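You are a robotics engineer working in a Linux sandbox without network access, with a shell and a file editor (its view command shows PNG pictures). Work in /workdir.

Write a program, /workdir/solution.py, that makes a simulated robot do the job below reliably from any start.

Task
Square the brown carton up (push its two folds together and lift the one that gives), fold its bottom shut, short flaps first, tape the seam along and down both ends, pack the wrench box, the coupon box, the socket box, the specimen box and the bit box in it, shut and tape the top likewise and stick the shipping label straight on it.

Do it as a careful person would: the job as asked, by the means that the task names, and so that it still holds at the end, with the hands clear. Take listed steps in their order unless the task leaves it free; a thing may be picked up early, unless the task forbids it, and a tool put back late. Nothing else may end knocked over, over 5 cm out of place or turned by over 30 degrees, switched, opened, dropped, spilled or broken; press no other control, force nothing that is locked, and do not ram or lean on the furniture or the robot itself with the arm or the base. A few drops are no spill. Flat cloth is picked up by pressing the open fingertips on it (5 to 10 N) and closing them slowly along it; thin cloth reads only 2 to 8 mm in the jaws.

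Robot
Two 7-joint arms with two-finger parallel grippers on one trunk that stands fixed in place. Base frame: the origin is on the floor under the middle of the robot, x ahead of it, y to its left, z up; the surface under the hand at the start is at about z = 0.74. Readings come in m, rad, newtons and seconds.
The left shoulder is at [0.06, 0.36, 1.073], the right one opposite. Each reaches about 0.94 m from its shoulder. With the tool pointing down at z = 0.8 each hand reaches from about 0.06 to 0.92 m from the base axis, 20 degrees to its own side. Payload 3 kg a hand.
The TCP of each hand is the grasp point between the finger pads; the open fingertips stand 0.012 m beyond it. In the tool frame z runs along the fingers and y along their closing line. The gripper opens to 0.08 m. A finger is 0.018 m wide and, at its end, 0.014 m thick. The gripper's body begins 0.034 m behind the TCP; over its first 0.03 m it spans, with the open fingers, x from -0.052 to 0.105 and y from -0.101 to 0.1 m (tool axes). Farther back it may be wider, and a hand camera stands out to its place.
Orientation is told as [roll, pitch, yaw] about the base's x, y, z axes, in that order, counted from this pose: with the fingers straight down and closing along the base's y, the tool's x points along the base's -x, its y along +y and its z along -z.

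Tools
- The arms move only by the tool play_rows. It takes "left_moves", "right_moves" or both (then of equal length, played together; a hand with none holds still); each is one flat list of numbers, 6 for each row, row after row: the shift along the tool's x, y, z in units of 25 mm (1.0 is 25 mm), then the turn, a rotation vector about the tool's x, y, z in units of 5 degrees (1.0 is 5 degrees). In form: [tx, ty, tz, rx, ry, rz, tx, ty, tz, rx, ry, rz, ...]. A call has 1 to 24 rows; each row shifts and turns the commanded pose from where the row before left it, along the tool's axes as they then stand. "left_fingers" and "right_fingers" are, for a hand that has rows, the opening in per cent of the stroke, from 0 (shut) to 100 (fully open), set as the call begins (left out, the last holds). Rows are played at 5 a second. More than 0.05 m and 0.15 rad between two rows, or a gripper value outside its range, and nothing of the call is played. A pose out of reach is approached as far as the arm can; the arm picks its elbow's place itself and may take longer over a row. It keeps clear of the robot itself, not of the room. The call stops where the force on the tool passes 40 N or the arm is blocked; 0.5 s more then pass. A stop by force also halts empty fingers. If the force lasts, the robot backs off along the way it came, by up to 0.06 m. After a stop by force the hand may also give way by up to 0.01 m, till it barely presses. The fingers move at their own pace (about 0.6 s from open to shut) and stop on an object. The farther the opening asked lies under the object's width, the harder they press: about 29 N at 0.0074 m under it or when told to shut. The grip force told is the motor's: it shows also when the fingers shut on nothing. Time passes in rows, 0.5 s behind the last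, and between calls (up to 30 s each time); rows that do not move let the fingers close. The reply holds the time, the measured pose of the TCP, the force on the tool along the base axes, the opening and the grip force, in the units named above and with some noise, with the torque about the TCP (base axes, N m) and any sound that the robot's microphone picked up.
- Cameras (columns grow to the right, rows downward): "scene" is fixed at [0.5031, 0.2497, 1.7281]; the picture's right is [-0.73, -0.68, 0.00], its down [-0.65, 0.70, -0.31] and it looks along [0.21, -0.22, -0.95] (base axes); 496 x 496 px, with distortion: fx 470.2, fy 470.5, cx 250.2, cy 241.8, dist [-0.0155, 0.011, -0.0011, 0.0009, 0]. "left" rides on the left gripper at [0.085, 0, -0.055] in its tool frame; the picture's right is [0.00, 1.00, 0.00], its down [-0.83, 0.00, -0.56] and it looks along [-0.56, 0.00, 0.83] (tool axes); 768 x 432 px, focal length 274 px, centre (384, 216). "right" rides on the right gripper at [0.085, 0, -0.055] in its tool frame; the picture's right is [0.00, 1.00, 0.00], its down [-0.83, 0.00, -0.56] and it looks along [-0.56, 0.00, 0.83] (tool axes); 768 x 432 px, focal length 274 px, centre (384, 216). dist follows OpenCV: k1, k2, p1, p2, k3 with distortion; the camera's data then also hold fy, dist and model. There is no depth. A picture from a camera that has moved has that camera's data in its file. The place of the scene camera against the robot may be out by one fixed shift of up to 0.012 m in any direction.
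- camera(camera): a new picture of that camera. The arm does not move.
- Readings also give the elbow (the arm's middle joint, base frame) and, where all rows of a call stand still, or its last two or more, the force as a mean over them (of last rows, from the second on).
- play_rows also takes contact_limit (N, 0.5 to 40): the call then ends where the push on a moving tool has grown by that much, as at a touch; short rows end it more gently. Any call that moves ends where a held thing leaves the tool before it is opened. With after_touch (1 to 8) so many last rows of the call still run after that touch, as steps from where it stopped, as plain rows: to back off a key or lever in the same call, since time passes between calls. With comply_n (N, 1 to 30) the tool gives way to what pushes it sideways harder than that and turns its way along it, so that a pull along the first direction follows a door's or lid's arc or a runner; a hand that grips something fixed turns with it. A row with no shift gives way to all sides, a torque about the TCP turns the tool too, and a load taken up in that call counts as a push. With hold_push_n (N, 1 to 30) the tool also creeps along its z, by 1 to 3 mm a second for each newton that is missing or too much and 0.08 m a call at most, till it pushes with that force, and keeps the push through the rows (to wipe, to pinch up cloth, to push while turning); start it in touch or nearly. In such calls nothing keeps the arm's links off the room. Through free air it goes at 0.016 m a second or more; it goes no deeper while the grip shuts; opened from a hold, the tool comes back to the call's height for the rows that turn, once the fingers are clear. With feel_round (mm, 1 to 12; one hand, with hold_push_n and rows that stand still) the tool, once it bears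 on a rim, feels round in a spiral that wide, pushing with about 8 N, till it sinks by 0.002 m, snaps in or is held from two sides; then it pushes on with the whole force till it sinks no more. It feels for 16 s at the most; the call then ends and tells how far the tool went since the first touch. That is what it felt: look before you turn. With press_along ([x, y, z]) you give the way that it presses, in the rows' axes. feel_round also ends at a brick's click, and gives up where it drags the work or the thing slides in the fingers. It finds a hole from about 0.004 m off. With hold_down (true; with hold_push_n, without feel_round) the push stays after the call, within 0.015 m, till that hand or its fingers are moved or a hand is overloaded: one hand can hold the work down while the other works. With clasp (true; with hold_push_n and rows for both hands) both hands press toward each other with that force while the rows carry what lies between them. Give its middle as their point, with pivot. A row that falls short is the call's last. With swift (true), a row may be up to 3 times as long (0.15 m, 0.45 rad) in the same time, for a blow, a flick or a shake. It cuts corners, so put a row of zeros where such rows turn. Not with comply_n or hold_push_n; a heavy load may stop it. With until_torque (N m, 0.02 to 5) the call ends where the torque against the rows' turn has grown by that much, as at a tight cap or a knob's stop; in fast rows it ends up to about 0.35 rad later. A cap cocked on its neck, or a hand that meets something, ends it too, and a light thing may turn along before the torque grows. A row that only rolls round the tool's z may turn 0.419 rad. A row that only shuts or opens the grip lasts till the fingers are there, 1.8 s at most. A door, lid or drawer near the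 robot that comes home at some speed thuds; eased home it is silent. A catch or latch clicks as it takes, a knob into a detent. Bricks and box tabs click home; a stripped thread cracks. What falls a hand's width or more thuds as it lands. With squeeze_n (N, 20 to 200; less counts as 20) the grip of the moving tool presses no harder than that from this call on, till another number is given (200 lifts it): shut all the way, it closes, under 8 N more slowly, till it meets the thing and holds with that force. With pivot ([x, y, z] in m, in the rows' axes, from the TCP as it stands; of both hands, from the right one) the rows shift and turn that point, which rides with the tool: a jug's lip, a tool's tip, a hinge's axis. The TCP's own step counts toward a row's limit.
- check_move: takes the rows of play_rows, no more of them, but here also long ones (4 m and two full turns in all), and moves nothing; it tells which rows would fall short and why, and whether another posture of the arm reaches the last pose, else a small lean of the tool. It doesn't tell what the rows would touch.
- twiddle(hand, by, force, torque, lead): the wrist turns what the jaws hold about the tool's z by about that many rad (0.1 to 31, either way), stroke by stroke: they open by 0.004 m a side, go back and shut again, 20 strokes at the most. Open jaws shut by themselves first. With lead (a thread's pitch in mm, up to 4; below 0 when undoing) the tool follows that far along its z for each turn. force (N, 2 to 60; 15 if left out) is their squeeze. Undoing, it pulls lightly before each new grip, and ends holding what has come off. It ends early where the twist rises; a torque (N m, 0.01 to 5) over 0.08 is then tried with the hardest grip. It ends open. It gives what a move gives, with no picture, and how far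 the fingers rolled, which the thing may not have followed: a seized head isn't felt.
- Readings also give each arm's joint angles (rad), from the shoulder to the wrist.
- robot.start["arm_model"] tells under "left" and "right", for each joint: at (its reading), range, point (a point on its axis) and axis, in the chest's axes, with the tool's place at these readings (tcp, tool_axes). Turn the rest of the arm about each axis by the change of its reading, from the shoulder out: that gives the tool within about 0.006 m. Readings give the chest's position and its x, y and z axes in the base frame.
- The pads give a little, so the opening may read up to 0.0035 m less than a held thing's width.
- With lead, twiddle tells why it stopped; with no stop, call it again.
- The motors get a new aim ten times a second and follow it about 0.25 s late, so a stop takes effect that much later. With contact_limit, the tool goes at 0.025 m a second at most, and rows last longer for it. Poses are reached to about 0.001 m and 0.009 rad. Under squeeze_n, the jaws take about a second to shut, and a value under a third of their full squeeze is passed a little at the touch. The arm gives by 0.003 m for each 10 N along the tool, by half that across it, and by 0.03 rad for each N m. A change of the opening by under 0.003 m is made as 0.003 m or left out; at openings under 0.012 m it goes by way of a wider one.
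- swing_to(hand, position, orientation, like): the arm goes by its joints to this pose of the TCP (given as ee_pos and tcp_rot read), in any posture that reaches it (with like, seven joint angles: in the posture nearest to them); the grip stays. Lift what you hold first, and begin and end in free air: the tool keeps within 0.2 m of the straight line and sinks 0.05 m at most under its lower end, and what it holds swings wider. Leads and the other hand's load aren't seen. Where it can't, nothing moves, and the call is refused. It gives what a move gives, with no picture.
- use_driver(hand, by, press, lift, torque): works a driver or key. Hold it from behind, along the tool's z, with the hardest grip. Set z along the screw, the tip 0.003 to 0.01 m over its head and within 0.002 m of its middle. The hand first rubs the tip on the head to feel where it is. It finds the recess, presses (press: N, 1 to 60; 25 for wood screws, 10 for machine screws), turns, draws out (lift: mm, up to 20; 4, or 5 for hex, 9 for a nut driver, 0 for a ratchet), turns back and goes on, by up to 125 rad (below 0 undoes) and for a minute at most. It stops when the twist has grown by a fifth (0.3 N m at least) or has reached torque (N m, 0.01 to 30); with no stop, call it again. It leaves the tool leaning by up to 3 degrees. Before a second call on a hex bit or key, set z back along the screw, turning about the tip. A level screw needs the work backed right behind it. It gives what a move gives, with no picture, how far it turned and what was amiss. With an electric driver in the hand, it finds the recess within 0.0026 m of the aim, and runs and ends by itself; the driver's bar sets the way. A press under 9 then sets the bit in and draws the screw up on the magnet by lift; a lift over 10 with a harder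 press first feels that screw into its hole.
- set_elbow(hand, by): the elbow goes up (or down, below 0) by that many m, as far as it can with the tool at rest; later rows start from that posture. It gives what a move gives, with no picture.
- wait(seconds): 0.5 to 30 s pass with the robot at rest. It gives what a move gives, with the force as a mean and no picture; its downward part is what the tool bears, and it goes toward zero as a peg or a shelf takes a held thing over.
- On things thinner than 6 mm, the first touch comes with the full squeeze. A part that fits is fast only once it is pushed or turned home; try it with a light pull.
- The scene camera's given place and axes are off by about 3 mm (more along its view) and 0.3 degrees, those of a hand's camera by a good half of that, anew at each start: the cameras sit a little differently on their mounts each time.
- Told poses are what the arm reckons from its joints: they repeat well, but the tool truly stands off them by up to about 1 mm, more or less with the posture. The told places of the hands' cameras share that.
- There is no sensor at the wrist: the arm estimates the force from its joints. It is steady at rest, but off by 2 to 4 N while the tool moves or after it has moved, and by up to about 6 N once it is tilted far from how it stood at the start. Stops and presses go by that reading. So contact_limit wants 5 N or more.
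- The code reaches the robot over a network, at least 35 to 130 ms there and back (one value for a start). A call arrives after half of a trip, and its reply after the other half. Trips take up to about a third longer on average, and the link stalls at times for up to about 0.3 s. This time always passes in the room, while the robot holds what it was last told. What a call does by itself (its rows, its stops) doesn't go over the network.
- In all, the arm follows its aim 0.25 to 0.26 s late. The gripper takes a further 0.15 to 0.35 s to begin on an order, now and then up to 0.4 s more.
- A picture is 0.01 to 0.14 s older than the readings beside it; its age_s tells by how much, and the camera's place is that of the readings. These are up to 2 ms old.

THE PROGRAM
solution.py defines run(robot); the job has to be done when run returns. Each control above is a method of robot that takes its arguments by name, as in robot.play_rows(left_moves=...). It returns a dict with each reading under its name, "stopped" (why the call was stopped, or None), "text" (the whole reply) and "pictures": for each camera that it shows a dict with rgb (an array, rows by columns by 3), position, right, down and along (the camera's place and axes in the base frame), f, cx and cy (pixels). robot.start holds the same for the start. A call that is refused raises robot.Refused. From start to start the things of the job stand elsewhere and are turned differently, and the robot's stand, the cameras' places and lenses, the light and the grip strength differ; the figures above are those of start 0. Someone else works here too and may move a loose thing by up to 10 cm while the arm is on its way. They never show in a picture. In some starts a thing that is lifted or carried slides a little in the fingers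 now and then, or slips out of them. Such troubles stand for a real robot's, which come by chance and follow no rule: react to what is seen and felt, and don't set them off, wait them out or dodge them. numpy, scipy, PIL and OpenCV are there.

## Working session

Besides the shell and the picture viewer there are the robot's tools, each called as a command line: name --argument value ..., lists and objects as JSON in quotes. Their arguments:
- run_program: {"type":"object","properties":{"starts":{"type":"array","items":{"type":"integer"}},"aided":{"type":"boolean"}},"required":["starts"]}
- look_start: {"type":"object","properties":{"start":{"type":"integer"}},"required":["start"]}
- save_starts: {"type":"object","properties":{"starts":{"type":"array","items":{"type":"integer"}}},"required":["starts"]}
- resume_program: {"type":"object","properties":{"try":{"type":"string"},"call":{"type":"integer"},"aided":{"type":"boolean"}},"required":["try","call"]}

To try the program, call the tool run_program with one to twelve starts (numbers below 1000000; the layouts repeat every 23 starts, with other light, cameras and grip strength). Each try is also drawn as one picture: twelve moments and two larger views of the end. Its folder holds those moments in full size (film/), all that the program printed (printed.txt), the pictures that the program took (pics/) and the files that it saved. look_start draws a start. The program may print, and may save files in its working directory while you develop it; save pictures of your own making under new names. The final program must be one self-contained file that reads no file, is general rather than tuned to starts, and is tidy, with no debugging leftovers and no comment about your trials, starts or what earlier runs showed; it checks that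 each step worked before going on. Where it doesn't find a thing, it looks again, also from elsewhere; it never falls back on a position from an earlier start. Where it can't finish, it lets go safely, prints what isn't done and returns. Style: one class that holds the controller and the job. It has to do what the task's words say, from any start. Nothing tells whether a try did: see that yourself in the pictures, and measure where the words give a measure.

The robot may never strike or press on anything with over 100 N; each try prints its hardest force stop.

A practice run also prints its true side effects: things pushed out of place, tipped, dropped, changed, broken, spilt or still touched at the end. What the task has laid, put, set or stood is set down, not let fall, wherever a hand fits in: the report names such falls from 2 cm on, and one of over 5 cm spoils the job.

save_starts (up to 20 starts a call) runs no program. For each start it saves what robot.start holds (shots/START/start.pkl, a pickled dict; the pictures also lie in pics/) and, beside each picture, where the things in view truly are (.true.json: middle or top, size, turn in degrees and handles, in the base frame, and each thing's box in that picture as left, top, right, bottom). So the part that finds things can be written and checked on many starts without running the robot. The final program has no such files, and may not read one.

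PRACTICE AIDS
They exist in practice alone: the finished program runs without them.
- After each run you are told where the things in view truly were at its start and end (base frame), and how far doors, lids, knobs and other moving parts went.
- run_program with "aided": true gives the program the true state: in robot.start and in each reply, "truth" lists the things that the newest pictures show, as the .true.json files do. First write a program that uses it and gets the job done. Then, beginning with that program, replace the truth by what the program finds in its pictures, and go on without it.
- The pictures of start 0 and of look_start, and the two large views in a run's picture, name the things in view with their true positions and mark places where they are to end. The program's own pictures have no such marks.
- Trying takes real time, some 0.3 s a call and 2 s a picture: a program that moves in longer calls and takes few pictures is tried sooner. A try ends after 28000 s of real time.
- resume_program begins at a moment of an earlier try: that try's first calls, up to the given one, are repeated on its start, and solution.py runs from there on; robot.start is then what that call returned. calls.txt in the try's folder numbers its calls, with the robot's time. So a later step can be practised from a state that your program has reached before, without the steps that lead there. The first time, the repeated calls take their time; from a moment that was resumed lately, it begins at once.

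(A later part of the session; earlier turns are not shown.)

```bash
cd /workdir && cat src/a_geom.py src/a_shapes.py
```

```text
"""Squares up a flat carton, packs it, tapes it and labels it with two arms.

Poses are 4 x 4 matrices in the base frame; lengths are in metres, angles in
degrees. Two-handed moves are planned for the left hand in the carton's frame
and mirrored for the right.
"""
import itertools

import cv2
import numpy as np
from scipy.spatial.transform import Rotation

LEFT, RIGHT = "left", "right"
HANDS = (LEFT, RIGHT)
X, Y, Z = np.eye(3)
MIRROR = np.diag([1.0, -1.0, 1.0, 1.0])


def shift(x=0.0, y=0.0, z=0.0):
    pose = np.eye(4)
    pose[:3, 3] = x, y, z
    return pose


def turn(axis, angle):
    pose = np.eye(4)
    pose[:3, :3] = Rotation.from_rotvec(axis * np.radians(angle)).as_matrix()
    return pose


def aim(z, x):
    """The orientation with these z and x axes."""
    pose = np.eye(4)
    pose[:3, :3] = np.column_stack([x, np.cross(z, x), z])
    return pose


def place(x, y, yaw):
    """The frame of a thing on the table; its origin is at floor height."""
    return shift(x, y) @ turn(Z, yaw)


def mirror(pose):
    return MIRROR @ pose @ MIRROR


def apply(pose, points):
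    return np.asarray(points) @ pose[:3, :3].T + pose[:3, 3]


def yaw_of(pose):
    return np.degrees(np.arctan2(pose[1, 0], pose[0, 0]))


def sin_cos(angle):
    return np.sin(np.radians(angle)), np.cos(np.radians(angle))


def difference(a, b):
    """The shift (base axes) and the rotation vector (a's axes) from a to b."""
    return b[:3, 3] - a[:3, 3], Rotation.from_matrix(a[:3, :3].T @ b[:3, :3]).as_rotvec()


def apart(a, b):
    """The distance and the angle between two poses."""
    step, twist = difference(a, b)
    return np.linalg.norm(step), np.degrees(np.linalg.norm(twist))


def near(a, b, distance, angle):
    return bool(np.all(np.less_equal(apart(a, b), (distance, angle))))


def between(a, b, part):
    step, twist = difference(a, b)
    pose = shift(*step * part) @ a
    pose[:3, :3] = a[:3, :3] @ Rotation.from_rotvec(twist * part).as_matrix()
    return pose


def sweep(start, end, step=6.0):
    """Evenly spaced angles after start, up to end."""
    return np.linspace(start, end, int(abs(end - start) / step) + 2)[1:]


def patch(frame, xs, ys, z):
    """Points that cover a level rectangle."""
    grid = [np.linspace(low, high, int((high - low) / 0.006) + 2) for low, high in (xs, ys)]
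    return apply(frame, [(x, y, z) for x, y in itertools.product(*grid)])


def room(frame, blocks, points):
    """The least distance from the points to blocks given by their corners in a frame."""
    local = apply(np.linalg.inv(frame), points)
    least = np.inf
    for low, high in blocks:
        out = np.maximum(np.subtract(low, local), np.subtract(local, high))
        signed = np.linalg.norm(np.maximum(out, 0), axis=1) + np.minimum(out.max(axis=1), 0)
        least = min(least, signed.min(initial=np.inf))
    return least


# The hand, named after the side that its camera is on when it points down.
CAMERA_BEHIND = aim(-Z, -X)
CAMERA_OUTSIDE = aim(-Z, Y)
OVERLOOK = shift(0.58, 0.24, 1.03) @ turn(Y, -10) @ CAMERA_BEHIND
BESIDE = shift(0.68, 0.21) @ CAMERA_OUTSIDE
TIP, FINGER_HALF, FINGER_THICK, OPEN = 0.012, 0.009, 0.014, 0.08
TIP_EDGES = [(-FINGER_HALF, 0, TIP), (FINGER_HALF, 0, TIP)]
SHOULDER = {LEFT: np.array([0.06, 0.36, 1.073]), RIGHT: np.array([0.06, -0.36, 1.073])}

# The carton: half sizes between the creases and over the board, and the heights
# of its upper face when it stands on its open top flaps and on its shut bottom.
TABLE = 0.74
BOARD, SLOT = 0.0035, 0.003
HALF_L, HALF_W, FLAP = 0.105, 0.075, 0.075
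OUTER_L, OUTER_W, HALF_TUBE = HALF_L + BOARD, HALF_W + BOARD, 0.123
LEFT_FOLD, RIGHT_FOLD = HALF_L, -HALF_L - 2 * HALF_W
BOTTOM_FACE, TOP_FACE = 0.9155, 0.8425
WORKPLACE = place(0.672, -0.065, 0)

# The tape gun's frame is at its roller, with x pointing away from the handle.
GUN_HEIGHT, ROLLER, ROLL, HUB, ROLL_TOP = 0.769, 0.012, 0.053, 0.036, 0.7935
ROLL_AT, HANDLE_Y, HANDLE_ENDS = (-0.103, 0.059), 0.0316, (-0.293, -0.163)
GUN_GRIP = shift(-0.172, HANDLE_Y, GUN_HEIGHT) @ CAMERA_BEHIND
GUN_LEVEL = shift(0.62, -0.44, 0.95) @ CAMERA_BEHIND
HANDLE_WIDTH, HALF_TAPE = 0.019, 0.024
GUN_END, ON_TOP = OUTER_L + ROLLER, ROLLER - 0.003
PLATE = ((-0.178, 0.018), (-0.178, 0.069), (-0.077, 0.07),
         (0.005, 0.003), (0, -0.008), (-0.062, 0.011))

# The ways in which a fallen gun can rest, as its poses in a frame under its roll.
PLATE_DOWN, PLATE_UP, UPRIGHT, UPSIDE_DOWN = range(4)
GUN_RESTS = [
    shift(z=z) @ turn(Y, pitch) @ turn(X, roll) @ np.linalg.inv(shift(*ROLL_AT, GUN_HEIGHT))
    for z, pitch, roll in ((0.769, 0, 0), (0.769, -2.5, 180), (0.8, -8.7, 68), (0.794, -21.5, -90))]
IN_THE_CLEAR = place(0.65, -0.46, 0)
LOOKOUTS = [
    shift(x, y, z) @ turn(Z, yaw) @ CAMERA_BEHIND
    for x, y, z, yaw in ((0.56, -0.4, 1.08, 0), (0.58, -0.62, 0.96, 45), (0.76, -0.32, 1.02, 70))]

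# The label's frame is at its middle, with x pointing into the feeder.
LABEL_HEIGHT, LABEL_HALF, LABEL_FREE = 0.815, (0.05, 0.032), 0.0333
LABEL_DEPTH, LABEL_PITCH = 0.013, 54
LABEL_PINCH = turn(Y, LABEL_PITCH) @ aim(X, -Y) @ shift(z=-TIP)

# Colours against the table's wood, as logarithms: brightness, red over green, blue over
# green, then how far the first and the other two may stray.
RED, GREEN = (-0.55, 0.62, 0.17, 1.0, 0.35), (-0.15, -0.53, -0.05, 0.9, 0.25)
BLUE, YELLOW = (-0.35, -0.48, 0.65, 0.9, 0.28), (0.1, -0.02, -0.52, 0.6, 0.25)
WHITE, DARK = (0.4, -0.15, 0.25, 0.4, 0.15), (-0.9, -0.2, 0.35, 0.7, 0.25)
ORANGE = (-0.3, 0.22, -0.45, 0.8, 0.17)

# Each box: its size, its colour and where it is let go in the carton (along, to which
# side, on what height).
BOXES = {
    "wrench": ((0.15, 0.036, 0.022), GREEN, (0.02, -1, 0.747)),
    "coupon": ((0.09, 0.04, 0.024), BLUE, (-0.047, 1, 0.747)),
    "socket": ((0.08, 0.052, 0.032), RED, (0.048, 1, 0.747)),
    "specimen": ((0.072, 0.04, 0.03), YELLOW, (-0.014, -1, 0.769)),
    "bit": ((0.06, 0.045, 0.028), WHITE, (0.035, 1, 0.779)),
}

# Shapes are lists of rectangles, each a corner and two sides; a line has one side only.


def cuboid(low, high):
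    sides = np.diag(np.subtract(high, low))
    return [(low + sides[i] * end, sides[i - 1], sides[i - 2]) for i in range(3) for end in (0, 1)]


def line(start, end):
    return start, end - start, np.zeros(3)


def level(xs, ys, z):
    return [(np.array([xs[0], ys[0], z]), X * (xs[1] - xs[0]), Y * (ys[1] - ys[0]))]


def polygon(corners, z):
    points = np.array([(x, y, z) for x, y in corners])
    return [line(*ends) for ends in zip(points, np.roll(points, 1, axis=0))]


def circle(centre, radius, z):
    return polygon(centre + radius * np.transpose(sin_cos(np.arange(0, 360, 15))), z)


def moved(pose, shape):
    return [(apply(pose, corner), pose[:3, :3] @ u, pose[:3, :3] @ v) for corner, u, v in shape]


def flat_shape():
    """The four upper flaps of the flat carton, with the layer under them at the folds."""
    slot = np.array([0, LEFT_FOLD - 2 * HALF_W, 0.7525])
    shape = []
    for fold, wall in (((0, LEFT_FOLD, 0.7475), 0.0445), ((0, RIGHT_FOLD, 0.7525), 0.048)):
        inset = np.copysign(SLOT, fold[1]) * Y
        for out in (X, -X):
            corner = fold - inset + wall * out
            shape += [(corner, FLAP * out, slot - fold + 2 * inset),
                      (corner, FLAP * out, (TABLE - fold[2]) * Z)]
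    return shape


def lying_shape(lean):
    """The tube on its side, with its upright walls leaning to the right by that much."""
    sin, cos = sin_cos(lean)
    corner = np.array([0, -HALF_L - BOARD / 2, TABLE])
    width, wall = (2 * HALF_L + BOARD) * Y, (2 * HALF_W + BOARD) * (Z * cos - Y * sin)
    return [(start - half * X, 2 * half * X, side) for start, side, half in (
        (corner, width, HALF_TUBE), (corner + wall, width, HALF_TUBE),
        (corner, wall, HALF_TUBE - BOARD), (corner + width, wall, HALF_TUBE - BOARD))]


def carton_shape(face, short, long):
    """The standing carton, its pairs of short and long upper flaps folded inward by these angles."""
    shape = []
    for yaw, angles, out, half, z in ((0, short, HALF_L, HALF_W, face - 0.008),
                                      (90, long, HALF_W, HALF_L, face - 0.0045)):
        wall = np.array([BOARD / 2, -half, TABLE]), 2 * half * Y, (z - TABLE) * Z
        flap = np.array([BOARD / 2, SLOT - half, 0]), 2 * (half - SLOT) * Y, FLAP * Z
        for end, angle in zip((0, 180), np.broadcast_to(angles, 2)):
            side = turn(Z, yaw + end) @ shift(out)
            shape += moved(side, [wall]) + moved(side @ shift(z=z) @ turn(Y, -angle), [flap])
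    return shape


def taped_shape(face):
    x, y = HALF_L + 0.001, HALF_W + 0.001
    return (cuboid((-x, -y, TABLE), (x, y, face - 0.003))
            + level((-HALF_L, HALF_L), (-HALF_TAPE, HALF_TAPE), face - 0.0025))


def box_shape(size, inset=0.0):
    x, y = np.array(size[:2]) / 2 - inset
    return cuboid((-x, -y, TABLE + inset), (x, y, TABLE + size[2]))


def handle_shape(inset=0.0):
    return cuboid(np.add((HANDLE_ENDS[0], HANDLE_Y - HANDLE_WIDTH / 2, 0.753), inset),
                  np.subtract((HANDLE_ENDS[1], HANDLE_Y + HANDLE_WIDTH / 2, 0.785), inset))


def fallen_gun_shape(rest):
    """The edges and the paints that show from above when the gun rests that way."""
    def upper(lines):
        return [part for part in moved(GUN_RESTS[rest], lines) if part[0][2] > level_of_roll - 0.01]

    def rings(radius):
        return circle(ROLL_AT, radius, ROLL_TOP) + circle(ROLL_AT, radius, 2 * GUN_HEIGHT - ROLL_TOP)

    level_of_roll = apply(GUN_RESTS[rest], (*ROLL_AT, GUN_HEIGHT))[2]
    edges = moved(GUN_RESTS[rest], handle_shape()) + upper(rings(ROLL) + polygon(PLATE, TABLE + 0.001))
    red = moved(GUN_RESTS[rest], handle_shape(0.004))
    if rest == PLATE_DOWN:
        edges += upper(rings(HUB))
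        red += upper(rings(HUB - 0.008))
        tape = rings(0.045)
    else:
        tape = circle(ROLL_AT, ROLL, GUN_HEIGHT) + circle((0, 0), ROLLER, GUN_HEIGHT)
    return edges, [(red, RED), (upper(tape), ORANGE)]


def label_shape(z, inset=0.0):
    x, y = np.subtract(LABEL_HALF, inset)
    return level((-x, x), (-y, y), z)


def outline(shape, eye):
    """Points on the shape's edges that can be seen from the eye, and the edges' directions."""
    rows = []
    for corner, u, v in shape:
        for start, side in ((corner, u), (corner + v, u), (corner, v), (corner + u, v)):
            length, ray = np.linalg.norm(side), start + side / 2 - eye
            count = int(np.ceil(np.linalg.norm(np.cross(side, ray)) / (ray @ ray) / 0.03))
            rows += [(*start + side * (i + 0.5) / count, *side / length) for i in range(count)]
    rows = np.array(rows)
    rows = rows[np.unique(rows[:, :3].round(4), axis=0, return_index=True)[1]]
    rays = rows[:, :3] - eye
    seen = np.ones(len(rows), bool)
    for corner, u, v in shape:
        normal = np.cross(u, v)
        part = (corner - eye) @ normal / (rays @ normal + 1e-15)
        hit = eye + part[:, None] * rays - corner
        inside = [np.abs(hit @ side - side @ side / 2) < side @ side * 0.499 for side in (u, v)]
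        seen &= ~((part > 0) & (part < 0.995) & inside[0] & inside[1])
    return rows[seen, :3], rows[seen, 3:]


# Pictures

WAYS = 16


def project(view, points):
    local = (points - view["eye"]) @ view["axes"]
    return view["centre"] + view["f"] * local[..., :2] / np.maximum(local[..., 2:], 1e-3)


def sample(view, image, points):
    """The image's values at those of the points that are in view."""
    u, v = pixels_of(view, points)
    return image[v, u][view["free"][v, u] > 0]


def pixels_of(view, points):
    last = np.array(view["free"].shape[::-1]) - 1
    return np.moveaxis(np.rint(np.clip(project(view, points), 0, last)).astype(int), -1, 0)


def blanked(view, bodies):
    """The view without the pixels that these bodies, each given by its corners, cover."""
    free = view["free"].copy()
    for corners in bodies:
        if np.all((corners - view["eye"]) @ view["axes"][:, 2] > 0.01):
            cv2.fillConvexPoly(free, cv2.convexHull(project(view, corners).astype(np.int32)), 0)
    return {**view, "free": free}


def make_view(picture, hand, gap):
    """A hand's picture with its camera, its edges and the pixels free of fingers."""
    image = np.log(np.ascontiguousarray(picture["rgb"], np.float32) + 12)
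    mix = np.float32([[0, 1, 0], [1, -1, -1], [0, 0, 1]])
    view = {"eye": np.array(picture["position"]), "f": picture["f"],
            "centre": np.array([picture["cx"], picture["cy"]]),
            "axes": np.column_stack([picture[axis] for axis in ("right", "down", "along")]),
            "edges": edge_maps(image), "colours": cv2.GaussianBlur(image, (0, 0), 0.7) @ mix,
            "free": np.pad(np.ones(np.subtract(image.shape[:2], 6), np.uint8), 3)}
    profile = ((-0.002, 0.014), (0.017, 0.014), (0.004, -0.02), (0.03, -0.03))
    fingers = [[(x, side * (gap / 2 + out), z) for x in (-0.011, 0.011) for out, z in profile]
               for side in (-1, 1)]
    return blanked(view, apply(hand, fingers))


def handle_marks(view):
    """The pixel row where the red handle in the hand ends, and its width near the camera."""
    u = int(view["centre"][0])
    strip = view["colours"][-75:, u - 14:u + 15].mean(axis=1) * (0.5, 1, 1)
    end = np.linalg.norm(strip[2:] - strip[:-2], axis=1).argmax()
    red = view["colours"][10:60, u - 130:u + 130, 1:].sum(axis=2) > 0.25
    return np.array([end, np.median(red.sum(axis=1))])


def likeness(view, colour):
    """How like the colour (0 to 255) each pixel is; shade counts for little."""
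    wood = sample(view, view["colours"], patch(np.eye(4), (0.55, 0.95), (-0.55, 0.45), TABLE))
    misfit = (view["colours"] - np.median(wood, axis=0) - colour[:3]) / (colour[3], colour[4], colour[4])
    return (255 * np.exp(-(misfit ** 2).sum(axis=2))).astype(np.uint8)


def edge_maps(image):
    """For each direction, how clearly (0 to 255) a straight edge runs that way through each pixel."""
    slope_x, slope_y = (cv2.Sobel(image, -1, dx, 1 - dx, scale=0.125) for dx in (1, 0))
    u, v = np.meshgrid(*[np.arange(-7, 8)] * 2)
    maps = []
    for way in range(WAYS):
        sin, cos = sin_cos(180 * way / WAYS)
        stroke = np.exp(-(u * cos + v * sin) ** 2 / 40 - (v * cos - u * sin) ** 2 / 1.2)
        slope = slope_y * float(cos) - slope_x * float(sin)
        across = cv2.filter2D(slope, -1, stroke / stroke.sum())
        strength = np.sqrt(cv2.transform(across ** 2, np.full((1, 3), 1 / 3)))
        maps.append(np.maximum(strength - cv2.GaussianBlur(strength, (0, 0), 4), 0))
    maps = np.maximum(np.array(maps) - np.median(np.max(maps, axis=0)), 0)
    strongest = cv2.dilate(maps.max(axis=0), np.ones((7, 7), np.uint8))
    maps = 255 * maps / (strongest + 0.004)
    return np.array([cv2.GaussianBlur(way, (0, 0), 1.7) for way in maps], np.uint8)


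def support(view, maps, points, directions, places):
    """For each place (x, y, yaw in radians), the maps' sum at the points and how many are in view."""
    def placed(local):
        turned = (local[:, 0] + 1j * local[:, 1]) * np.exp(1j * places[:, 2:])
        return np.stack(np.broadcast_arrays(turned.real + places[:, :1], turned.imag + places[:, 1:2],
                                            local[:, 2]), axis=-1)

    points, way = placed(points), 0
    if len(maps) > 1:
        run = project(view, points + 0.002 * (placed(directions) - placed(0 * directions)))
        run -= project(view, points)
        way = np.rint(np.arctan2(run[..., 1], run[..., 0]) * WAYS / np.pi).astype(int) % WAYS
    u, v = pixels_of(view, points)
    free = view["free"][v, u]
    return (maps[way, v, u] * free).sum(axis=1) / 255, free.sum(axis=1)


def fit(shape, views, guess, span, turn_span, paints=()):
    """The place near the guess where a shape best matches the views, and how well (0 to 1).

    The matches are those of the shape's edges and of each paint, which is a shape whose
    edges lie in a colour, and that colour.
    """
    parts = [shape] + [part for part, _ in paints]
    evidence = [[view["edges"]] + [likeness(view, colour)[None] for _, colour in paints]
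                for view in views]
    step = np.clip(span / 10, 0.002, 0.008)
    unit = np.array([1, 1, 1 / max(np.hypot(*corner[:2]) for corner, _, _ in shape)])
    reach = np.ceil(np.array([span, span, np.radians(turn_span)]) / (step * unit)).astype(int)
    grid = np.array(list(itertools.product(*(range(-n, n + 1) for n in reach))))
    places = np.array([*guess[:2, 3], np.radians(yaw_of(guess))]) + grid * step * unit
    around = np.array(list(itertools.product((-1, 0, 1), repeat=3)))
    while step > 0.0003:
        sums = np.zeros((2, len(parts), len(places)))
        for view, layers in zip(views, evidence):
            eye = apply(np.linalg.inv(guess), view["eye"])
            for layer, (part, maps) in enumerate(zip(parts, layers)):
                points, directions = outline(part, eye)
                slack = int(0.6 * step * view["f"] / np.linalg.norm(points.mean(axis=0) - eye))
                maps = np.array([cv2.dilate(image, np.ones((2 * slack + 1,) * 2)) for image in maps])
                for first in range(0, len(places), 1000):
                    batch = slice(first, first + 1000)
                    sums[:, layer, batch] += support(view, maps, points, directions, places[batch])
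                sums[1, layer] += 0.1 * len(points)
        matches = sums[0] / sums[1]
        order = np.argsort(-(matches.sum(axis=0) + matches[0]))[:40]
        guess = place(*places[order[0], :2], np.degrees(places[order[0], 2]))
        step /= 2
        places = np.unique((places[order, None] + around * step * unit).reshape(-1, 3).round(7), axis=0)
    return guess, matches[:, order[0]]


def find_roll(views):
    """About where the roll of a fallen tape gun is, and how orange it is there."""
    ring = circle((0, 0), 0.045, 0.78)
    frame, matches = fit(ring, views, place(0.75, -0.35, 0), 0.33, 0, [(ring, ORANGE)] * 3)
    return frame, matches[1]
```

```bash
cd /workdir && cat src/b_motion.py src/c_vision.py src/z_dev.py
```

```text
class Packer:
    """Controls the robot and does the job."""

    def __init__(self, robot):
        self.robot = robot
        self.reading = robot.start
        self.told = {hand: self.pose(hand) for hand in HANDS}
        self.carton = None
        self.gun = None
        self.gun_home = None
        self.gun_longer = 0.0
        self.label = None
        self.boxes = {}

    # Moving

    def pose(self, hand):
        pose = shift(*self.reading[hand + "_ee_pos"])
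        pose[:3, :3] = Rotation.from_euler("xyz", self.reading[hand + "_tcp_rot"]).as_matrix()
        return pose @ CAMERA_BEHIND

    def gap(self, hand):
        return self.reading[hand + "_finger_gap"]

    def holds(self, hand, width):
        return abs(self.gap(hand) + 0.0015 - width) < 0.005

    def move(self, ways, step=0.04, swing=7.5, fingers=None, settle=0, **options):
        """Lead each hand through its poses, by at most step and swing a row."""
        tracks = {hand: [self.told[hand]] for hand in ways}
        for goals in zip(*ways.values()):
            legs = [(track, track[-1], goal) for track, goal in zip(tracks.values(), goals)]
            spans = np.array([apart(start, goal) for _, start, goal in legs]) / (step, swing)
            count = max(1, int(np.ceil(spans.max() - 1e-6)))
            for track, start, goal in legs:
                track += [between(start, goal, (i + 1) / count) for i in range(count)]
        for track in tracks.values():
            track += [track[-1]] * settle
        rows = len(next(iter(tracks.values()))) - 1
        for first in range(0, rows, 24):
            self.play({hand: track[first:first + 25] for hand, track in tracks.items()},
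                      fingers, options)

    def play(self, tracks, fingers, options, tries=3):
        call = dict(options)
        for hand, track in tracks.items():
            rows = []
            for start, goal in zip(track, track[1:]):
                step, twist = difference(start, goal)
                rows += [*(step @ start[:3, :3] / 0.025), *(np.degrees(twist) / 5)]
            call[hand + "_moves"] = [float(value) for value in rows]
            if fingers is not None:
                call[hand + "_fingers"] = float(np.clip(100 * fingers / OPEN, 0, 100))
        try:
            self.reading = self.robot.play_rows(**call)
        except self.robot.Refused:
            self.wait(0.5)
            self.told.update({hand: self.pose(hand) for hand in tracks})
            if tries == 1:
                raise
            left_off = np.argmin(sum(
                np.array([apart(self.told[hand], pose) for pose in track[1:]]) @ (1, 0.005)
                for hand, track in tracks.items()))
            rest = {hand: [self.told[hand], *track[1 + left_off:]] for hand, track in tracks.items()}
            self.play(rest, fingers, options, tries - 1)
            return
        stopped = self.reading["stopped"]
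        for hand, track in tracks.items():
            cut_short = stopped or f"{hand} hand out of reach" in self.reading["text"]
            self.told[hand] = self.pose(hand) if cut_short else track[-1]
        if stopped:
            raise RuntimeError(f"the move was stopped: {stopped}")
        for hand, track in tracks.items():
            if not near(self.told[hand], track[-1], 0.004, 3):
                raise RuntimeError(f"the {hand} hand fell short of its pose")

    def go(self, hand, *poses, **options):
        self.move({hand: poses}, **options)

    def go_by(self, hand, x, y, z, **options):
        self.go(hand, shift(x, y, z) @ self.told[hand], **options)

    def go_both(self, frame, poses, **options):
        self.move({LEFT: [frame @ pose for pose in poses],
                   RIGHT: [frame @ mirror(pose) for pose in poses]}, **options)

    def spread(self, out, up):
        self.move({LEFT: [shift(0, out, up) @ self.told[LEFT]],
                   RIGHT: [shift(0, -out, up) @ self.told[RIGHT]]})

    def touch(self, hand, pose):
        """Go slowly toward the pose till the hand presses on something; tell whether it does."""
        try:
            self.go(hand, pose, step=0.002, settle=1, contact_limit=10)
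        except RuntimeError:
            if not self.reading["stopped"]:
                raise
        return bool(self.reading["stopped"])

    def set_fingers(self, hand, gap):
        self.go_by(hand, 0, 0, 0, fingers=gap, settle=3)

    def wait(self, seconds):
        self.reading = self.robot.wait(seconds=seconds)

    def withdraw(self, hand):
        """Open the fingers a little, draw the hand back along them and raise it."""
        if self.told[hand][2, 3] < 0.98:
            self.set_fingers(hand, self.gap(hand) + 0.015)
            self.go(hand, self.told[hand] @ shift(z=-0.05), step=0.015)
            self.go_by(hand, 0, 0, max(1.0 - self.told[hand][2, 3], 0))

    def attempt(self, action, *arguments):
        """Tell whether the action went through without trouble."""
        try:
            action(*arguments)
        except (RuntimeError, self.robot.Refused) as trouble:
            print(f"Trouble in {action.__name__}: {trouble}")
            return False
        return True

    @staticmethod
    def within_reach(hand, pose):
        wrist = apply(pose, (0, 0, -0.2104)) - SHOULDER[hand]
        along = wrist @ pose[:3, 2]
        return np.hypot(np.sqrt(wrist @ wrist - along ** 2) - 0.088, along) < 0.703

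    def reachable(self, hand, pose):
        """The pose, drawn toward the shoulder as far as the arm needs."""
        inward = SHOULDER[hand] - pose[:3, 3]
        for _ in range(30):
            if not self.within_reach(hand, pose):
                pose = shift(*0.01 * inward[:2]) @ pose
        return pose

    @staticmethod
    def hand_room(pose, gap, points):
        """How near the hand comes to the points."""
        blocks = [((-0.026, -0.101, -0.11), (0.026, 0.101, -0.034)),
                  ((-0.052, -0.03, -0.082), (0.11, 0.03, -0.045)),
                  ((-0.045, -0.045, -0.3), (0.045, 0.045, -0.11))]
        for side in (-1, 1):
            for thick, low, high in ((FINGER_THICK, -0.008, TIP), (0.025, -0.034, -0.008)):
                inner, outer = sorted((side * gap / 2, side * (gap / 2 + thick)))
                blocks.append(((-FINGER_HALF, inner, low), (FINGER_HALF, outer, high)))
        return room(pose, blocks, points)

    @staticmethod
    def leaning(tilt):
        """The left hand pointing down and inward, its camera outside."""
        return turn(X, -tilt) @ CAMERA_OUTSIDE

    @staticmethod
    def on_flap(hinge, out, angle, radius, hand, tips, press=0.0, inside=False):
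        """The pose in which the tips bear on a flap that is folded inward by the angle."""
        sin, cos = sin_cos(angle)
        normal, along = out * cos + Z * sin, Z * cos - out * sin
        if inside:
            normal = -normal
        tips = apply(hand, tips)
        clear = (0 if inside else BOARD) - press - (tips @ normal).min()
        return shift(*hinge + normal * clear + along * (radius - (tips @ along).mean())) @ hand

    def on_long_flap(self, face, angle, radius, tilt, press=0.0, inside=False):
        hinge = np.array([0, HALF_W, face - BOARD])
        return self.on_flap(hinge, Y, angle, radius, self.leaning(tilt), TIP_EDGES, press, inside)

    # Seeing

    def look(self, hand):
        """Take a picture; an open hand at rest is free, so its told place is set right."""
        if self.gap(hand) > OPEN - 0.002:
            self.told[hand] = shift(*difference(self.told[hand], self.pose(hand))[0]) @ self.told[hand]
        picture = self.robot.camera(camera=hand)["pictures"][hand]
        return make_view(picture, self.pose(hand), self.gap(hand))

    def search(self, what, hands, see, movers=None):
        """Look with these hands till see finds something in the views, also from elsewhere."""
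        for step in (None, (0, 0, 0.05), (-0.06, 0, 0.02), (0.1, 0, 0)):
            if step:
                self.move({hand: [self.reachable(hand, shift(*step) @ self.told[hand])]
                           for hand in movers or hands}, settle=2)
            found = see([self.look(hand) for hand in hands])
            if found:
                return found
        raise RuntimeError(f"{what} is not to be seen")

    def see_carton(self, views, *shapes, span=0.04):
        """Place the carton by the first shape; tell whether it matches better than the others."""
        for reach in ((span, 250 * span), (0.16, 45)):
            frame, (match,) = fit(shapes[0], views, self.carton, *reach)
            if match > 0.145:
                if any(fit(other, views, frame, 0.002, 0.5)[1][0] > match for other in shapes[1:]):
                    return False
                self.carton = frame
                return True
        return False

    def box_top(self, name):
        frame, (length, width, height) = self.boxes[name]
        return patch(frame, (-length / 2, length / 2), (-width / 2, width / 2), TABLE + height)

    def see_box(self, views, name):
        """Look for a box where it was, then everywhere, lying on any of its faces."""
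        def match(size, guess, *reach):
            return fit(box_shape(size), views, guess, *reach, [(box_shape(size, 0.004), colour)])

        (length, width, height), colour, _ = BOXES[name]
        others = [self.box_top(other) for other in self.boxes if other != name]
        views = [blanked(view, others) for view in views]
        searches = [(size, place(0.74, 0.26, 0), 0.22, 90) for size in
                    ((length, width, height), (length, height, width), (width, height, length))]
        if name in self.boxes:
            searches.insert(0, (*self.boxes[name][::-1], 0.01, 12))
        for size, *where in searches:
            frame, matches = match(size, *where)
            if matches[1] > 0.3 and matches @ (1, 0.1) > 0.22:
                self.boxes[name] = match(size, frame, 0.006, 6)[0], size
                return True
        return False

    def see_gun(self, views):
        middle = shift(0.15, -0.04)
        edges = handle_shape() + circle(ROLL_AT, HUB, ROLL_TOP) + circle(ROLL_AT, ROLL, ROLL_TOP)
        red = handle_shape(0.004) + circle(ROLL_AT, HUB - 0.008, ROLL_TOP)
        for y, *reach in ((-0.47, 0.16, 45), (-0.47, 0.22, 180), (-0.1, 0.22, 180)):
            frame, matches = fit(moved(middle, edges), views, place(0.74, y, 10), *reach,
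                                 [(moved(middle, red), RED)])
            if np.all(matches > (0.2, 0.55)):
                self.gun = frame @ middle
                return True
        return False

    def see_fallen_gun(self, views):
        """Place the gun however it rests; return the frame under its roll and that rest."""
        roll, fits = find_roll(views)[0], []
        for rest in range(len(GUN_RESTS)):
            edges, paints = fallen_gun_shape(rest)
            fits += [(*fit(edges, views, roll @ turn(Z, yaw), 0.04, 30, paints), rest)
                     for yaw in range(0, 360, 60)]
        frame, matches, rest = max(fits, key=lambda found: found[1] @ (3, 1, 1))
        if matches[1] < 0.25:
            return None
        self.gun = frame @ GUN_RESTS[rest]
        return frame, rest

    def see_label(self, views):
        feeder = level((-0.02, 0.06), (-0.044, 0.044), LABEL_HEIGHT)
        frame, matches = fit(label_shape(LABEL_HEIGHT), views, place(0.88, -0.33, 0), 0.16, 45,
                             [(label_shape(LABEL_HEIGHT, 0.002), WHITE), (feeder, DARK)])
        if np.all(matches > (0.22, 0.4, 0.2)):
            self.label = frame
            return True
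        return False

    def flank(self, height):
        """Hold the open hands to both sides of the carton, their cameras looking at it."""
        self.go_both(place(*self.carton[:2, 3], 0), [shift(0, 0.16, height) @ CAMERA_OUTSIDE],
                     fingers=OPEN, settle=2)

    def find_carton(self, *shapes):
        """Place the carton by the first shape, and return the views that showed it."""
        return self.search("the carton", HANDS, lambda views: self.see_carton(views, *shapes) and views)

    def survey(self):
        self.go_both(np.eye(4), [OVERLOOK], fingers=OPEN, settle=2)
        self.carton = place(0.71, -0.01, 0)
        missing = {"the flat carton": lambda views: self.see_carton(views, flat_shape(), span=0.14),
                   "the tape gun": lambda views: self.see_gun(views[1:]),
                   "the label": lambda views: self.see_label(views[1:])}
        for name in BOXES:
            missing[f"the {name} box"] = lambda views, name=name: self.see_box(views[:1], name)

        def see_all(views):
            for what in [what for what, see in missing.items() if see(views)]:
                del missing[what]
            return not missing

        try:
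            self.search("something", HANDS, see_all)
        except RuntimeError as trouble:
            raise RuntimeError(f"{', '.join(missing)}: {trouble}") from trouble

    def clutter(self, *without):
        """Points on the tops of the things that stand round the carton."""
        parts = [self.box_top(name) for name in self.boxes if name not in without]
        roll = patch(np.eye(4), (-ROLL, ROLL), (-ROLL, ROLL), ROLL_TOP + 0.003)
        roll = roll[np.hypot(roll[:, 0], roll[:, 1]) < ROLL + 0.002]
        parts += [apply(self.gun @ shift(*ROLL_AT), roll),
                  patch(self.gun, HANDLE_ENDS, (HANDLE_Y - 0.012, HANDLE_Y + 0.012), 0.788),
                  patch(self.gun, (-0.06, ROLLER), (-ROLLER, 0.025), ROLL_TOP + 0.003),
                  patch(self.label, (-0.026, 0.092), (-0.06, 0.06), LABEL_HEIGHT)]
        return np.vstack(parts)


# ---------------- development wrapper ----------------
import pickle, sys, re, time
def _f(v,n=1): return '['+' '.join(f'{a:.{n}f}' for a in v)+']'
def _wrap(a,m): return (a+m/2)%m-m/2
_fit=fit; _fits=[]
def fit(*a,**k):
    r=_fit(*a,**k); _fits.append(_f(r[1]*100,0)); return r
_hm=handle_marks
def handle_marks(v):
    m=_hm(v); print('m',_f(m,0),end=' '); return m
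class Dev(Packer):
    MODE='truth'
    def __init__(s,robot):
        super().__init__(robot); s.T={}; s.n=0; s.rec=0; s.shots=[]
    def where(s):
        f=sys._getframe(); o=[]
        while f:
            n=f.f_code.co_name
            if n not in('where','play','move','go','go_by','go_both','spread','set_fingers','follow','folds','roll','press','feel','bend','log','look','note','report','search','find_carton','find_box','<dictcomp>','flank','<lambda>','<listcomp>','see_all','see') and not n.startswith('see_') and 'solution' in f.f_code.co_filename: o.append(f'{n}:{f.f_lineno}')
            f=f.f_back
        return o[0] if o else ''
    def feel(s,*a):
        d,g=super().feel(*a); print(f'feel {d*1e3:.0f}/{g*1e3:.1f}',end=' '); return d,g
    def play(s,tracks,fingers,options,*more):
        s.T={}
        if more: print(s.n,s.where(),'REFUSED')
        try: return super().play(tracks,fingers,options,*more)
        finally:
            s.n+=1; r=s.reading
            extra=[l for l in r['text'].split('\n') if not l.startswith(('clock','left_','right_','chest','left joints','right joints','stops so far'))]
            o=[f"{h[0]} e{_f((s.pose(h)[:3,3]-t[-1][:3,3])*1e3)} F{_f(r[h+'_contact_force'],0)} g{s.gap(h)*1e3:.1f}/{r[h+'_grasp_force']:.0f} q{_f(r[h+'_joint angles'],1)}" for h,t in tracks.items()]
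            s.log(f"{r['clock']:.0f}s",*o,*extra)
            if any(('heard' not in l or 'thud' in l) and 'contact' not in l for l in extra): print(s.n,s.where(),*[l[:90] for l in extra])
    def log(s,*a):
        with open('log.txt','a') as f: print(s.n,s.where(),*a,file=f)
    def wait(s,t): super().wait(t); s.n+=1
    def look(s,camera):
        real=s.robot
        class Tap:
            def camera(_,camera):
                r=real.camera(camera=camera); s.n+=1
                s.T.update({t['name']:t for t in r.get('truth') or []}); s.raw=dict(r['pictures'][camera]); return r
        s.robot=Tap()
        try: v=super().look(camera)
        finally: s.robot=real
        s.raw.update(camera=camera,gap=s.gap(camera),hand=s.pose(camera))
        pickle.dump(dict(kind='look',where=s.where(),views=[{**s.raw,'rgb':cv2.imencode('.png',s.raw['rgb'])[1]}],T=s.T,carton=s.carton,gun=s.gun,label=s.label,boxes=s.boxes),open(f'look_{s.n:03d}_{s.where().split(":")[0]}.pkl','wb'))
        s.log('look',camera); return v
    def flaps(s):
        return ' '.join(f"{k.replace('brown carton ','').replace(' flap','').replace('bottom','b').replace('top','t').replace('wall','w').replace(' ','.')}:{t['now']:.0f}" for k,t in sorted(s.T.items()) if 'now' in t)
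    def true_carton(s,flat,lying,guess):
        T=s.T
        if flat:
            if 'brown carton' in T: t=T['brown carton']; return place(*t['centre'][:2],t['yaw']+90)
            for k,d in (('brown carton back wall',-0.15),('brown carton left wall',0.03)):
                if k in T:
                    t=T[k]; a=_wrap(np.degrees(np.arctan2(t['axis'][1],t['axis'][0])),180); return place(*t['centre'][:2],a)@shift(0,-d)
            return None
        pts=[];ang=[]
        for k,t in T.items():
            if not k.startswith('brown carton') or 'inside' in k: continue
            side='front' if k=='brown carton' else k.split()[2]
            if lying and 'flap' in k: continue
            pts.append((side,np.array(t['pivot'] if 'flap' in k else t['centre'])[:2]))
            if 'axis' in t and abs(t['axis'][2])<0.3: ang.append(np.degrees(np.arctan2(t['axis'][1],t['axis'][0])))
            if k=='brown carton': ang.append(t['yaw'])
        if not pts or not ang: return None
        g=yaw_of(guess); yaw=g+np.mean([_wrap(a-g,90) for a in ang]); W=turn(Z,yaw)[:2,:2]; c=[]
        for side,p in pts:
            d=0.105 if side in('left','right') else 0 if lying else 0.075
            opts=[p-W@(np.array(e)*d) for e in((1,0),(-1,0),(0,1),(0,-1))]
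            c.append(min(opts,key=lambda o:np.linalg.norm(o-guess[:2,3])))
        return place(*np.mean(c,0),yaw)
    def report(s,tag,ok,got,true,old=None,sym=360,extra=''):
        o=[tag,'ok' if ok else 'NOT FOUND',*_fits]; _fits.clear(); bad=not ok
        if ok:
            o+=[_f(got[:2,3],3),f'{yaw_of(got):.1f}']
            if old is not None: o+=['moved',_f((got-old)[:2,3]*1e3,0)]
            if true is not None:
                e=(got[:2,3]-true[:2,3])*1e3; a=_wrap(yaw_of(got)-yaw_of(true),sym); o+=['err',_f(e),f'{a:.1f}d']; bad=np.linalg.norm(e)>7 or abs(a)>(8 if sym==180 else 3)
        s.log(*o,extra)
        if bad and not (not ok and tag in BOXES and s.where().startswith(('hover','pack'))): print(s.n,s.where(),*o)
        return ok
    def see_carton(s,views,*shapes,**k):
        old=s.carton; _fits.clear(); ok=super().see_carton(views,*shapes,**k)
        return s.report('carton',ok,s.carton,s.true_carton(len(shapes[0])==8 and shapes[0][0][0][2]>0.745,len(shapes[0])==4,s.carton),old,extra=s.flaps())
    def see_box(s,views,name,*a,**k):
        old=s.boxes.get(name,[None])[0]; _fits.clear(); ok=super().see_box(views,name,*a,**k); t=s.T.get(name+' box')
        return s.report(name,ok,ok and s.boxes[name][0],t and place(*t['centre'][:2],t['yaw']),old,180)
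    def see_gun(s,views):
        old=s.gun; _fits.clear(); ok=super().see_gun(views); t=s.T.get('red tape gun')
        return s.report('gun',ok,s.gun,t and place(*t['centre'][:2],t['yaw'])@shift(0.1407,-0.0487),old)
    def see_fallen_gun(s,*a):
        fr=super().see_fallen_gun(*a); _fits.clear(); t=s.T.get('red tape gun')
        if not fr: print(s.n,'no fallen gun'); return fr
        f,r=fr
        print(s.n,'fallen',r,_f(f[:2,3],3),f'{yaw_of(f):.0f}',t and (t['centre'],t.get('yaw'))); return f,r
    def see_label(s,views):
        old=s.label; _fits.clear(); ok=super().see_label(views); t=s.T.get('shipping label')
        return s.report('label',ok,s.label,t and place(*t['centre'][:2],t['yaw']+90),old)
    def see_laid_label(s,views):
        _fits.clear(); ok=super().see_laid_label(views); r=np.linalg.inv(s.carton)@s.label
        print('label',*_fits,_f(r[:2,3]*1e3,0),f'{yaw_of(r):.1f}',end='; '); return ok
    def put_gun_back(s):
        print(f"G{s.reading['right_grasp_force']:.0f}",end='; '); super().put_gun_back()
    def grip_box(s,name,g):
        print(f"{name[:3]} f{g['free']*1e3:.0f} dip{g['dip']*1e3:.0f} o{g['offset']*1e3:.0f} y{yaw_of(g['pose']):.0f}",end='; '); super().grip_box(name,g)
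    def attempt(s,action,*a):
        def tapped(*a):
            try: action(*a)
            except Exception as e:
                import traceback; print('@',s.n,[f'{f.name}:{f.lineno}' for f in traceback.extract_tb(e.__traceback__)][1:4],end=' '); raise
        tapped.__name__=action.__name__
        return super().attempt(tapped,*a)
def run(robot):
    Dev(robot).do_job()
```

```bash
cd /workdir && cat runs/089_start121/printed.txt | cut -c1-400 | head -60; cat tmp/s1.py; cat tmp/t1.py; ls runs/089_start121 | head -60
```

```text
m [67 150] 87 fetch_gun:1004 heard: thud stopped in row 21 (right hand): the held thing left the tool; the commanded pose is now th
@ 87 ['start_strip:1211', 'fetch_gun:1004', 'go:506'] Trouble in start_strip: the move was stopped: stopped in row 21 (right hand): the held thing left the tool; the commanded pose is now the measured one
G17; 94 fallen 3 [0.792 -0.243] -155 None
106 fallen 3 [0.844 -0.237] -162 None
119 fallen 3 [0.792 -0.240] -163 None
132 fallen 3 [0.841 -0.235] -168 None
145 fallen 3 [0.785 -0.239] -166 None
158 fallen 3 [0.815 -0.236] 179 None
171 fallen 0 [0.822 -0.216] 162 None
174 drag_gun:1074 stopped in row 5 (right hand): the force on the tool changed by as much as was asked; the 
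@ 174 ['recover_gun:1138', 'drag_gun:1074', 'go:506'] Trouble in recover_gun: the move was stopped: stopped in row 5 (right hand): the force on the tool changed by as much as was asked; the commanded pose now lies on the row's line, as far along as the tool got
182 fallen 0 [0.822 -0.217] 160 None
185 drag_gun:1074 stopped in row 5 (right hand): the force on the tool changed by as much as was asked; the 
@ 185 ['recover_gun:1138', 'drag_gun:1074', 'go:506'] Trouble in recover_gun: the move was stopped: stopped in row 5 (right hand): the force on the tool changed by as much as was asked; the commanded pose now lies on the row's line, as far along as the tool got
@ 188 ['tape_seam:1255', 'put_gun_back:1697', 'put_gun_back:1155'] Trouble in tape_seam: could not put the tape gun back
Not done: tape the bottom, turn the carton upright, pack the boxes, shut the top, tape the top, stick the label on, put the tape gun back
import sys,glob; sys.path.insert(0,'/workdir/dev')
from recs import *
ims=[]
for a in sys.argv[3:]:
    d,n=a.split(':')
    for k in n.split(','):
        f=glob.glob(f'runs/{d}*/look_{int(k):03d}_*')[0]; v=load(f)['views'][0]
        ims.append(tag(cv2.resize(v['rgb'][::-1,::-1],None,fx=float(sys.argv[2]),fy=float(sys.argv[2]),interpolation=cv2.INTER_AREA),a.split(':')[0]+' '+k))
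sheet(ims,int(sys.argv[1]))
import sys,glob; sys.path.insert(0,'/workdir/dev')
from recs import *
from solution import *
ims=[]
for d in sorted(sum([glob.glob('runs/'+a+'*') for a in sys.argv[1:]],[])):
    fs=sorted(glob.glob(d+'/look*is_taped*.pkl'))
    for k in range(0,len(fs)-3,4):
        rs=[load(f) for f in fs[k:k+4]]; vs=[views(r)[0] for r in rs]; C=rs[3]['carton']; face=BOTTOM_FACE if vs[0]['eye'][2]>1.08 else TOP_FACE
        def tint(v,fr,ys):
            c=sample(v,v['colours'],patch(fr,(-0.006,0.006),ys,0))
            return np.median(c@(0,1,-1)) if len(c) else np.nan
        o=[]
        for x in (-0.09,-0.045,0,0.045,0.09):
            fr=C@shift(x,0,face)
            o.append([tint(vs[0],fr,(0.002,0.012))-tint(vs[0],fr,(0.04,0.06)),tint(vs[1],fr,(-0.012,-0.002))-tint(vs[1],fr,(-0.06,-0.04))])
        print(fs[k][5:25],np.round(np.array(o).T,2).tolist())
        for v,yaw in ((vs[2],180),(vs[3],0)):
            o=[]
            for z in (0.015,0.025,0.035,0.045,0.055,0.065):
                fr=C@turn(Z,yaw)@shift(OUTER_L,0,face-z)@turn(Y,90)
                o.append(tint(v,fr,(-0.012,-0.002))-tint(v,fr,(-0.06,-0.04)))
            print('  end',yaw,np.round(o,2).tolist())
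        ims+=[cv2.resize(v['rgb'][::-1,::-1][:330,200:600],None,fx=0.85,fy=0.85) for v in vs]
if ims: sheet(ims,4)
calls.txt
film
film.png
log.txt
look_002_survey.pkl
look_003_survey.pkl
look_005_drag_flat.pkl
look_006_drag_flat.pkl
look_013_raise_walls.pkl
look_014_raise_walls.pkl
look_030_work_carton.pkl
look_031_work_carton.pkl
look_042_work_carton.pkl
look_043_work_carton.pkl
look_052_work_carton.pkl
look_053_work_carton.pkl
look_064_turn_lengthwise.pkl
look_065_turn_lengthwise.pkl
look_072_work_carton.pkl
look_073_work_carton.pkl
look_078_tape_seam.pkl
look_079_tape_seam.pkl
look_081_find_gun.pkl
look_085_take_gun.pkl
look_092_find_fallen_gun.pkl
look_094_find_fallen_gun.pkl
look_104_find_fallen_gun.pkl
look_106_find_fallen_gun.pkl
look_117_find_fallen_gun.pkl
look_119_find_fallen_gun.pkl
look_130_find_fallen_gun.pkl
look_132_find_fallen_gun.pkl
look_143_find_fallen_gun.pkl
look_145_find_fallen_gun.pkl
look_156_find_fallen_gun.pkl
look_158_find_fallen_gun.pkl
look_169_find_fallen_gun.pkl
look_171_find_fallen_gun.pkl
look_180_find_fallen_gun.pkl
look_182_find_fallen_gun.pkl
pics
printed.txt
solution.py
```

```bash
cd /workdir && grep -n "tape_seam" runs/089_start1*/log.txt | grep carton | cut -c1-200
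```

```text
runs/089_start115/log.txt:92:79 tape_seam:1251 carton ok [18] [0.674 -0.065] -3.7 moved [-2 -2] 
runs/089_start115/log.txt:292:259 tape_seam:1251 carton ok [17] [0.676 -0.067] 3.7 moved [3 -2] 
runs/089_start116/log.txt:92:79 tape_seam:1251 carton ok [20] [0.675 -0.066] -2.4 moved [-0 1] 
runs/089_start116/log.txt:274:246 tape_seam:1251 carton ok [17] [0.680 -0.065] 1.3 moved [5 0] 
runs/089_start117/log.txt:92:79 tape_seam:1251 carton ok [17] [0.673 -0.065] -0.2 moved [-5 -2] 
runs/089_start117/log.txt:277:249 tape_seam:1251 carton ok [18] [0.672 -0.067] 4.8 moved [5 3] 
runs/089_start118/log.txt:92:79 tape_seam:1251 carton ok [17] [0.674 -0.066] -2.4 moved [-3 -4] 
runs/089_start118/log.txt:294:259 tape_seam:1251 carton ok [15] [0.675 -0.059] 0.4 moved [5 5] 
runs/089_start119/log.txt:92:79 tape_seam:1251 carton ok [21] [0.673 -0.067] -2.6 moved [1 -3] 
runs/089_start119/log.txt:276:247 tape_seam:1251 carton ok [18] [0.665 -0.061] 2.4 moved [-1 3] 
runs/089_start120/log.txt:92:79 tape_seam:1251 carton ok [18] [0.678 -0.067] -2.4 moved [7 0] 
runs/089_start120/log.txt:276:247 tape_seam:1251 carton ok [20] [0.668 -0.068] 1.8 moved [4 0] 
runs/089_start121/log.txt:92:79 tape_seam:1251 carton ok [18] [0.680 -0.066] -2.6 moved [6 -3] 
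runs/089_start122/log.txt:92:79 tape_seam:1251 carton ok [22] [0.675 -0.070] -2.4 moved [-1 -2] 
runs/089_start122/log.txt:296:262 tape_seam:1251 carton ok [17] [0.674 -0.071] 0.2 moved [3 -2] 
runs/089_start123/log.txt:92:79 tape_seam:1251 carton ok [20] [0.675 -0.068] -3.1 moved [0 -3] 
runs/089_start123/log.txt:311:274 tape_seam:1251 carton ok [15] [0.670 -0.073] 3.7 moved [0 -4] 
runs/089_start124/log.txt:92:79 tape_seam:1251 carton ok [16] [0.674 -0.067] 1.1 moved [-3 -6] 
runs/089_start124/log.txt:275:245 tape_seam:1251 carton NOT FOUND [14] [14] 
runs/089_start124/log.txt:279:248 tape_seam:1251 carton NOT FOUND [14] [14] 
runs/089_start124/log.txt:283:251 tape_seam:1251 carton NOT FOUND [13] [13] 
runs/089_start124/log.txt:287:254 tape_seam:1251 carton ok [15] [0.676 -0.065] 2.2 moved [1 -2] 
runs/089_start125/log.txt:96:82 tape_seam:1251 carton ok [18] [0.677 -0.074] -1.1 moved [6 -2] 
runs/089_start125/log.txt:328:282 tape_seam:1251 carton ok [17] [0.670 -0.073] 1.5 moved [3 -1] 
runs/089_start126/log.txt:92:79 tape_seam:1251 carton ok [18] [0.673 -0.067] -3.3 moved [-1 -1] 
runs/089_start126/log.txt:277:247 tape_seam:1251 carton ok [16] [0.670 -0.070] 3.1 moved [2 -4] 
```

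```bash
cd /workdir && python3 tmp/s1.py 3 0.6 089_start121:92,94,104,106,169,171 && cp tmp/m.png tmp/m1.png && cat dev/recs.py && python3 tmp/s1.py 2 0.9 089_start124:244,245,253,254 && cp tmp/m.png tmp/m2.png
```

```text
import pickle,glob,cv2,numpy as np
def load(f):
    r=pickle.load(open(f,'rb')); r['file']=f
    for v in r['views']: v['rgb']=cv2.imdecode(v['rgb'],cv2.IMREAD_UNCHANGED)
    return r
def sheet(ims,cols,out='/workdir/tmp/m.png'):
    rows=[ims[i:i+cols] for i in range(0,len(ims),cols)]
    W=np.zeros((sum(max(i.shape[0] for i in r) for r in rows),max(sum(i.shape[1] for i in r) for r in rows),3),np.uint8); y=0
    for r in rows:
        x=0
        for i in r: W[y:y+i.shape[0],x:x+i.shape[1]]=i; x+=i.shape[1]
        y+=max(i.shape[0] for i in r)
    cv2.imwrite(out,W[...,::-1])
def tag(im,t):
    im=np.ascontiguousarray(im); cv2.putText(im,t,(3,12),cv2.FONT_HERSHEY_SIMPLEX,0.45,(255,255,0),1,cv2.LINE_AA); return im
import sys; sys.path.insert(0,'/workdir')
import solution as S
def views(r): return [{**S.make_view(v,v['hand'],v['gap']),'rgb':v['rgb']} for v in r['views']]
def draw(v,items,sc=1,crop=False,edges=False):
    im=v['rgb'].copy() if not edges else np.repeat(v['edges'].max(0)[...,None],3,2)
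    im=np.where(v['free'][...,None]>0,im,im//2).astype(np.uint8)
    im=cv2.resize(im,None,fx=sc,fy=sc,interpolation=cv2.INTER_CUBIC if sc>1 else cv2.INTER_AREA); U=[]
    for shape,pose,col in items:
        p,_=S.outline(shape,S.apply(np.linalg.inv(pose),v['eye']))
        u=(S.project(v,S.apply(pose,p))+.5)*sc-.5; U.append(u)
        for a in u:
            if np.abs(a).max()<5000: cv2.circle(im,tuple(np.rint(a*16).astype(int).tolist()),14,col,-1,cv2.LINE_AA,4)
    if crop:
        U=np.vstack(U); lo=np.clip(U.min(0)-25,0,np.array(im.shape[1::-1])-40).astype(int); hi=np.maximum(U.max(0)+25,40).astype(int); im=im[lo[1]:hi[1],lo[0]:hi[0]]
    return np.ascontiguousarray(im[::-1,::-1])
```

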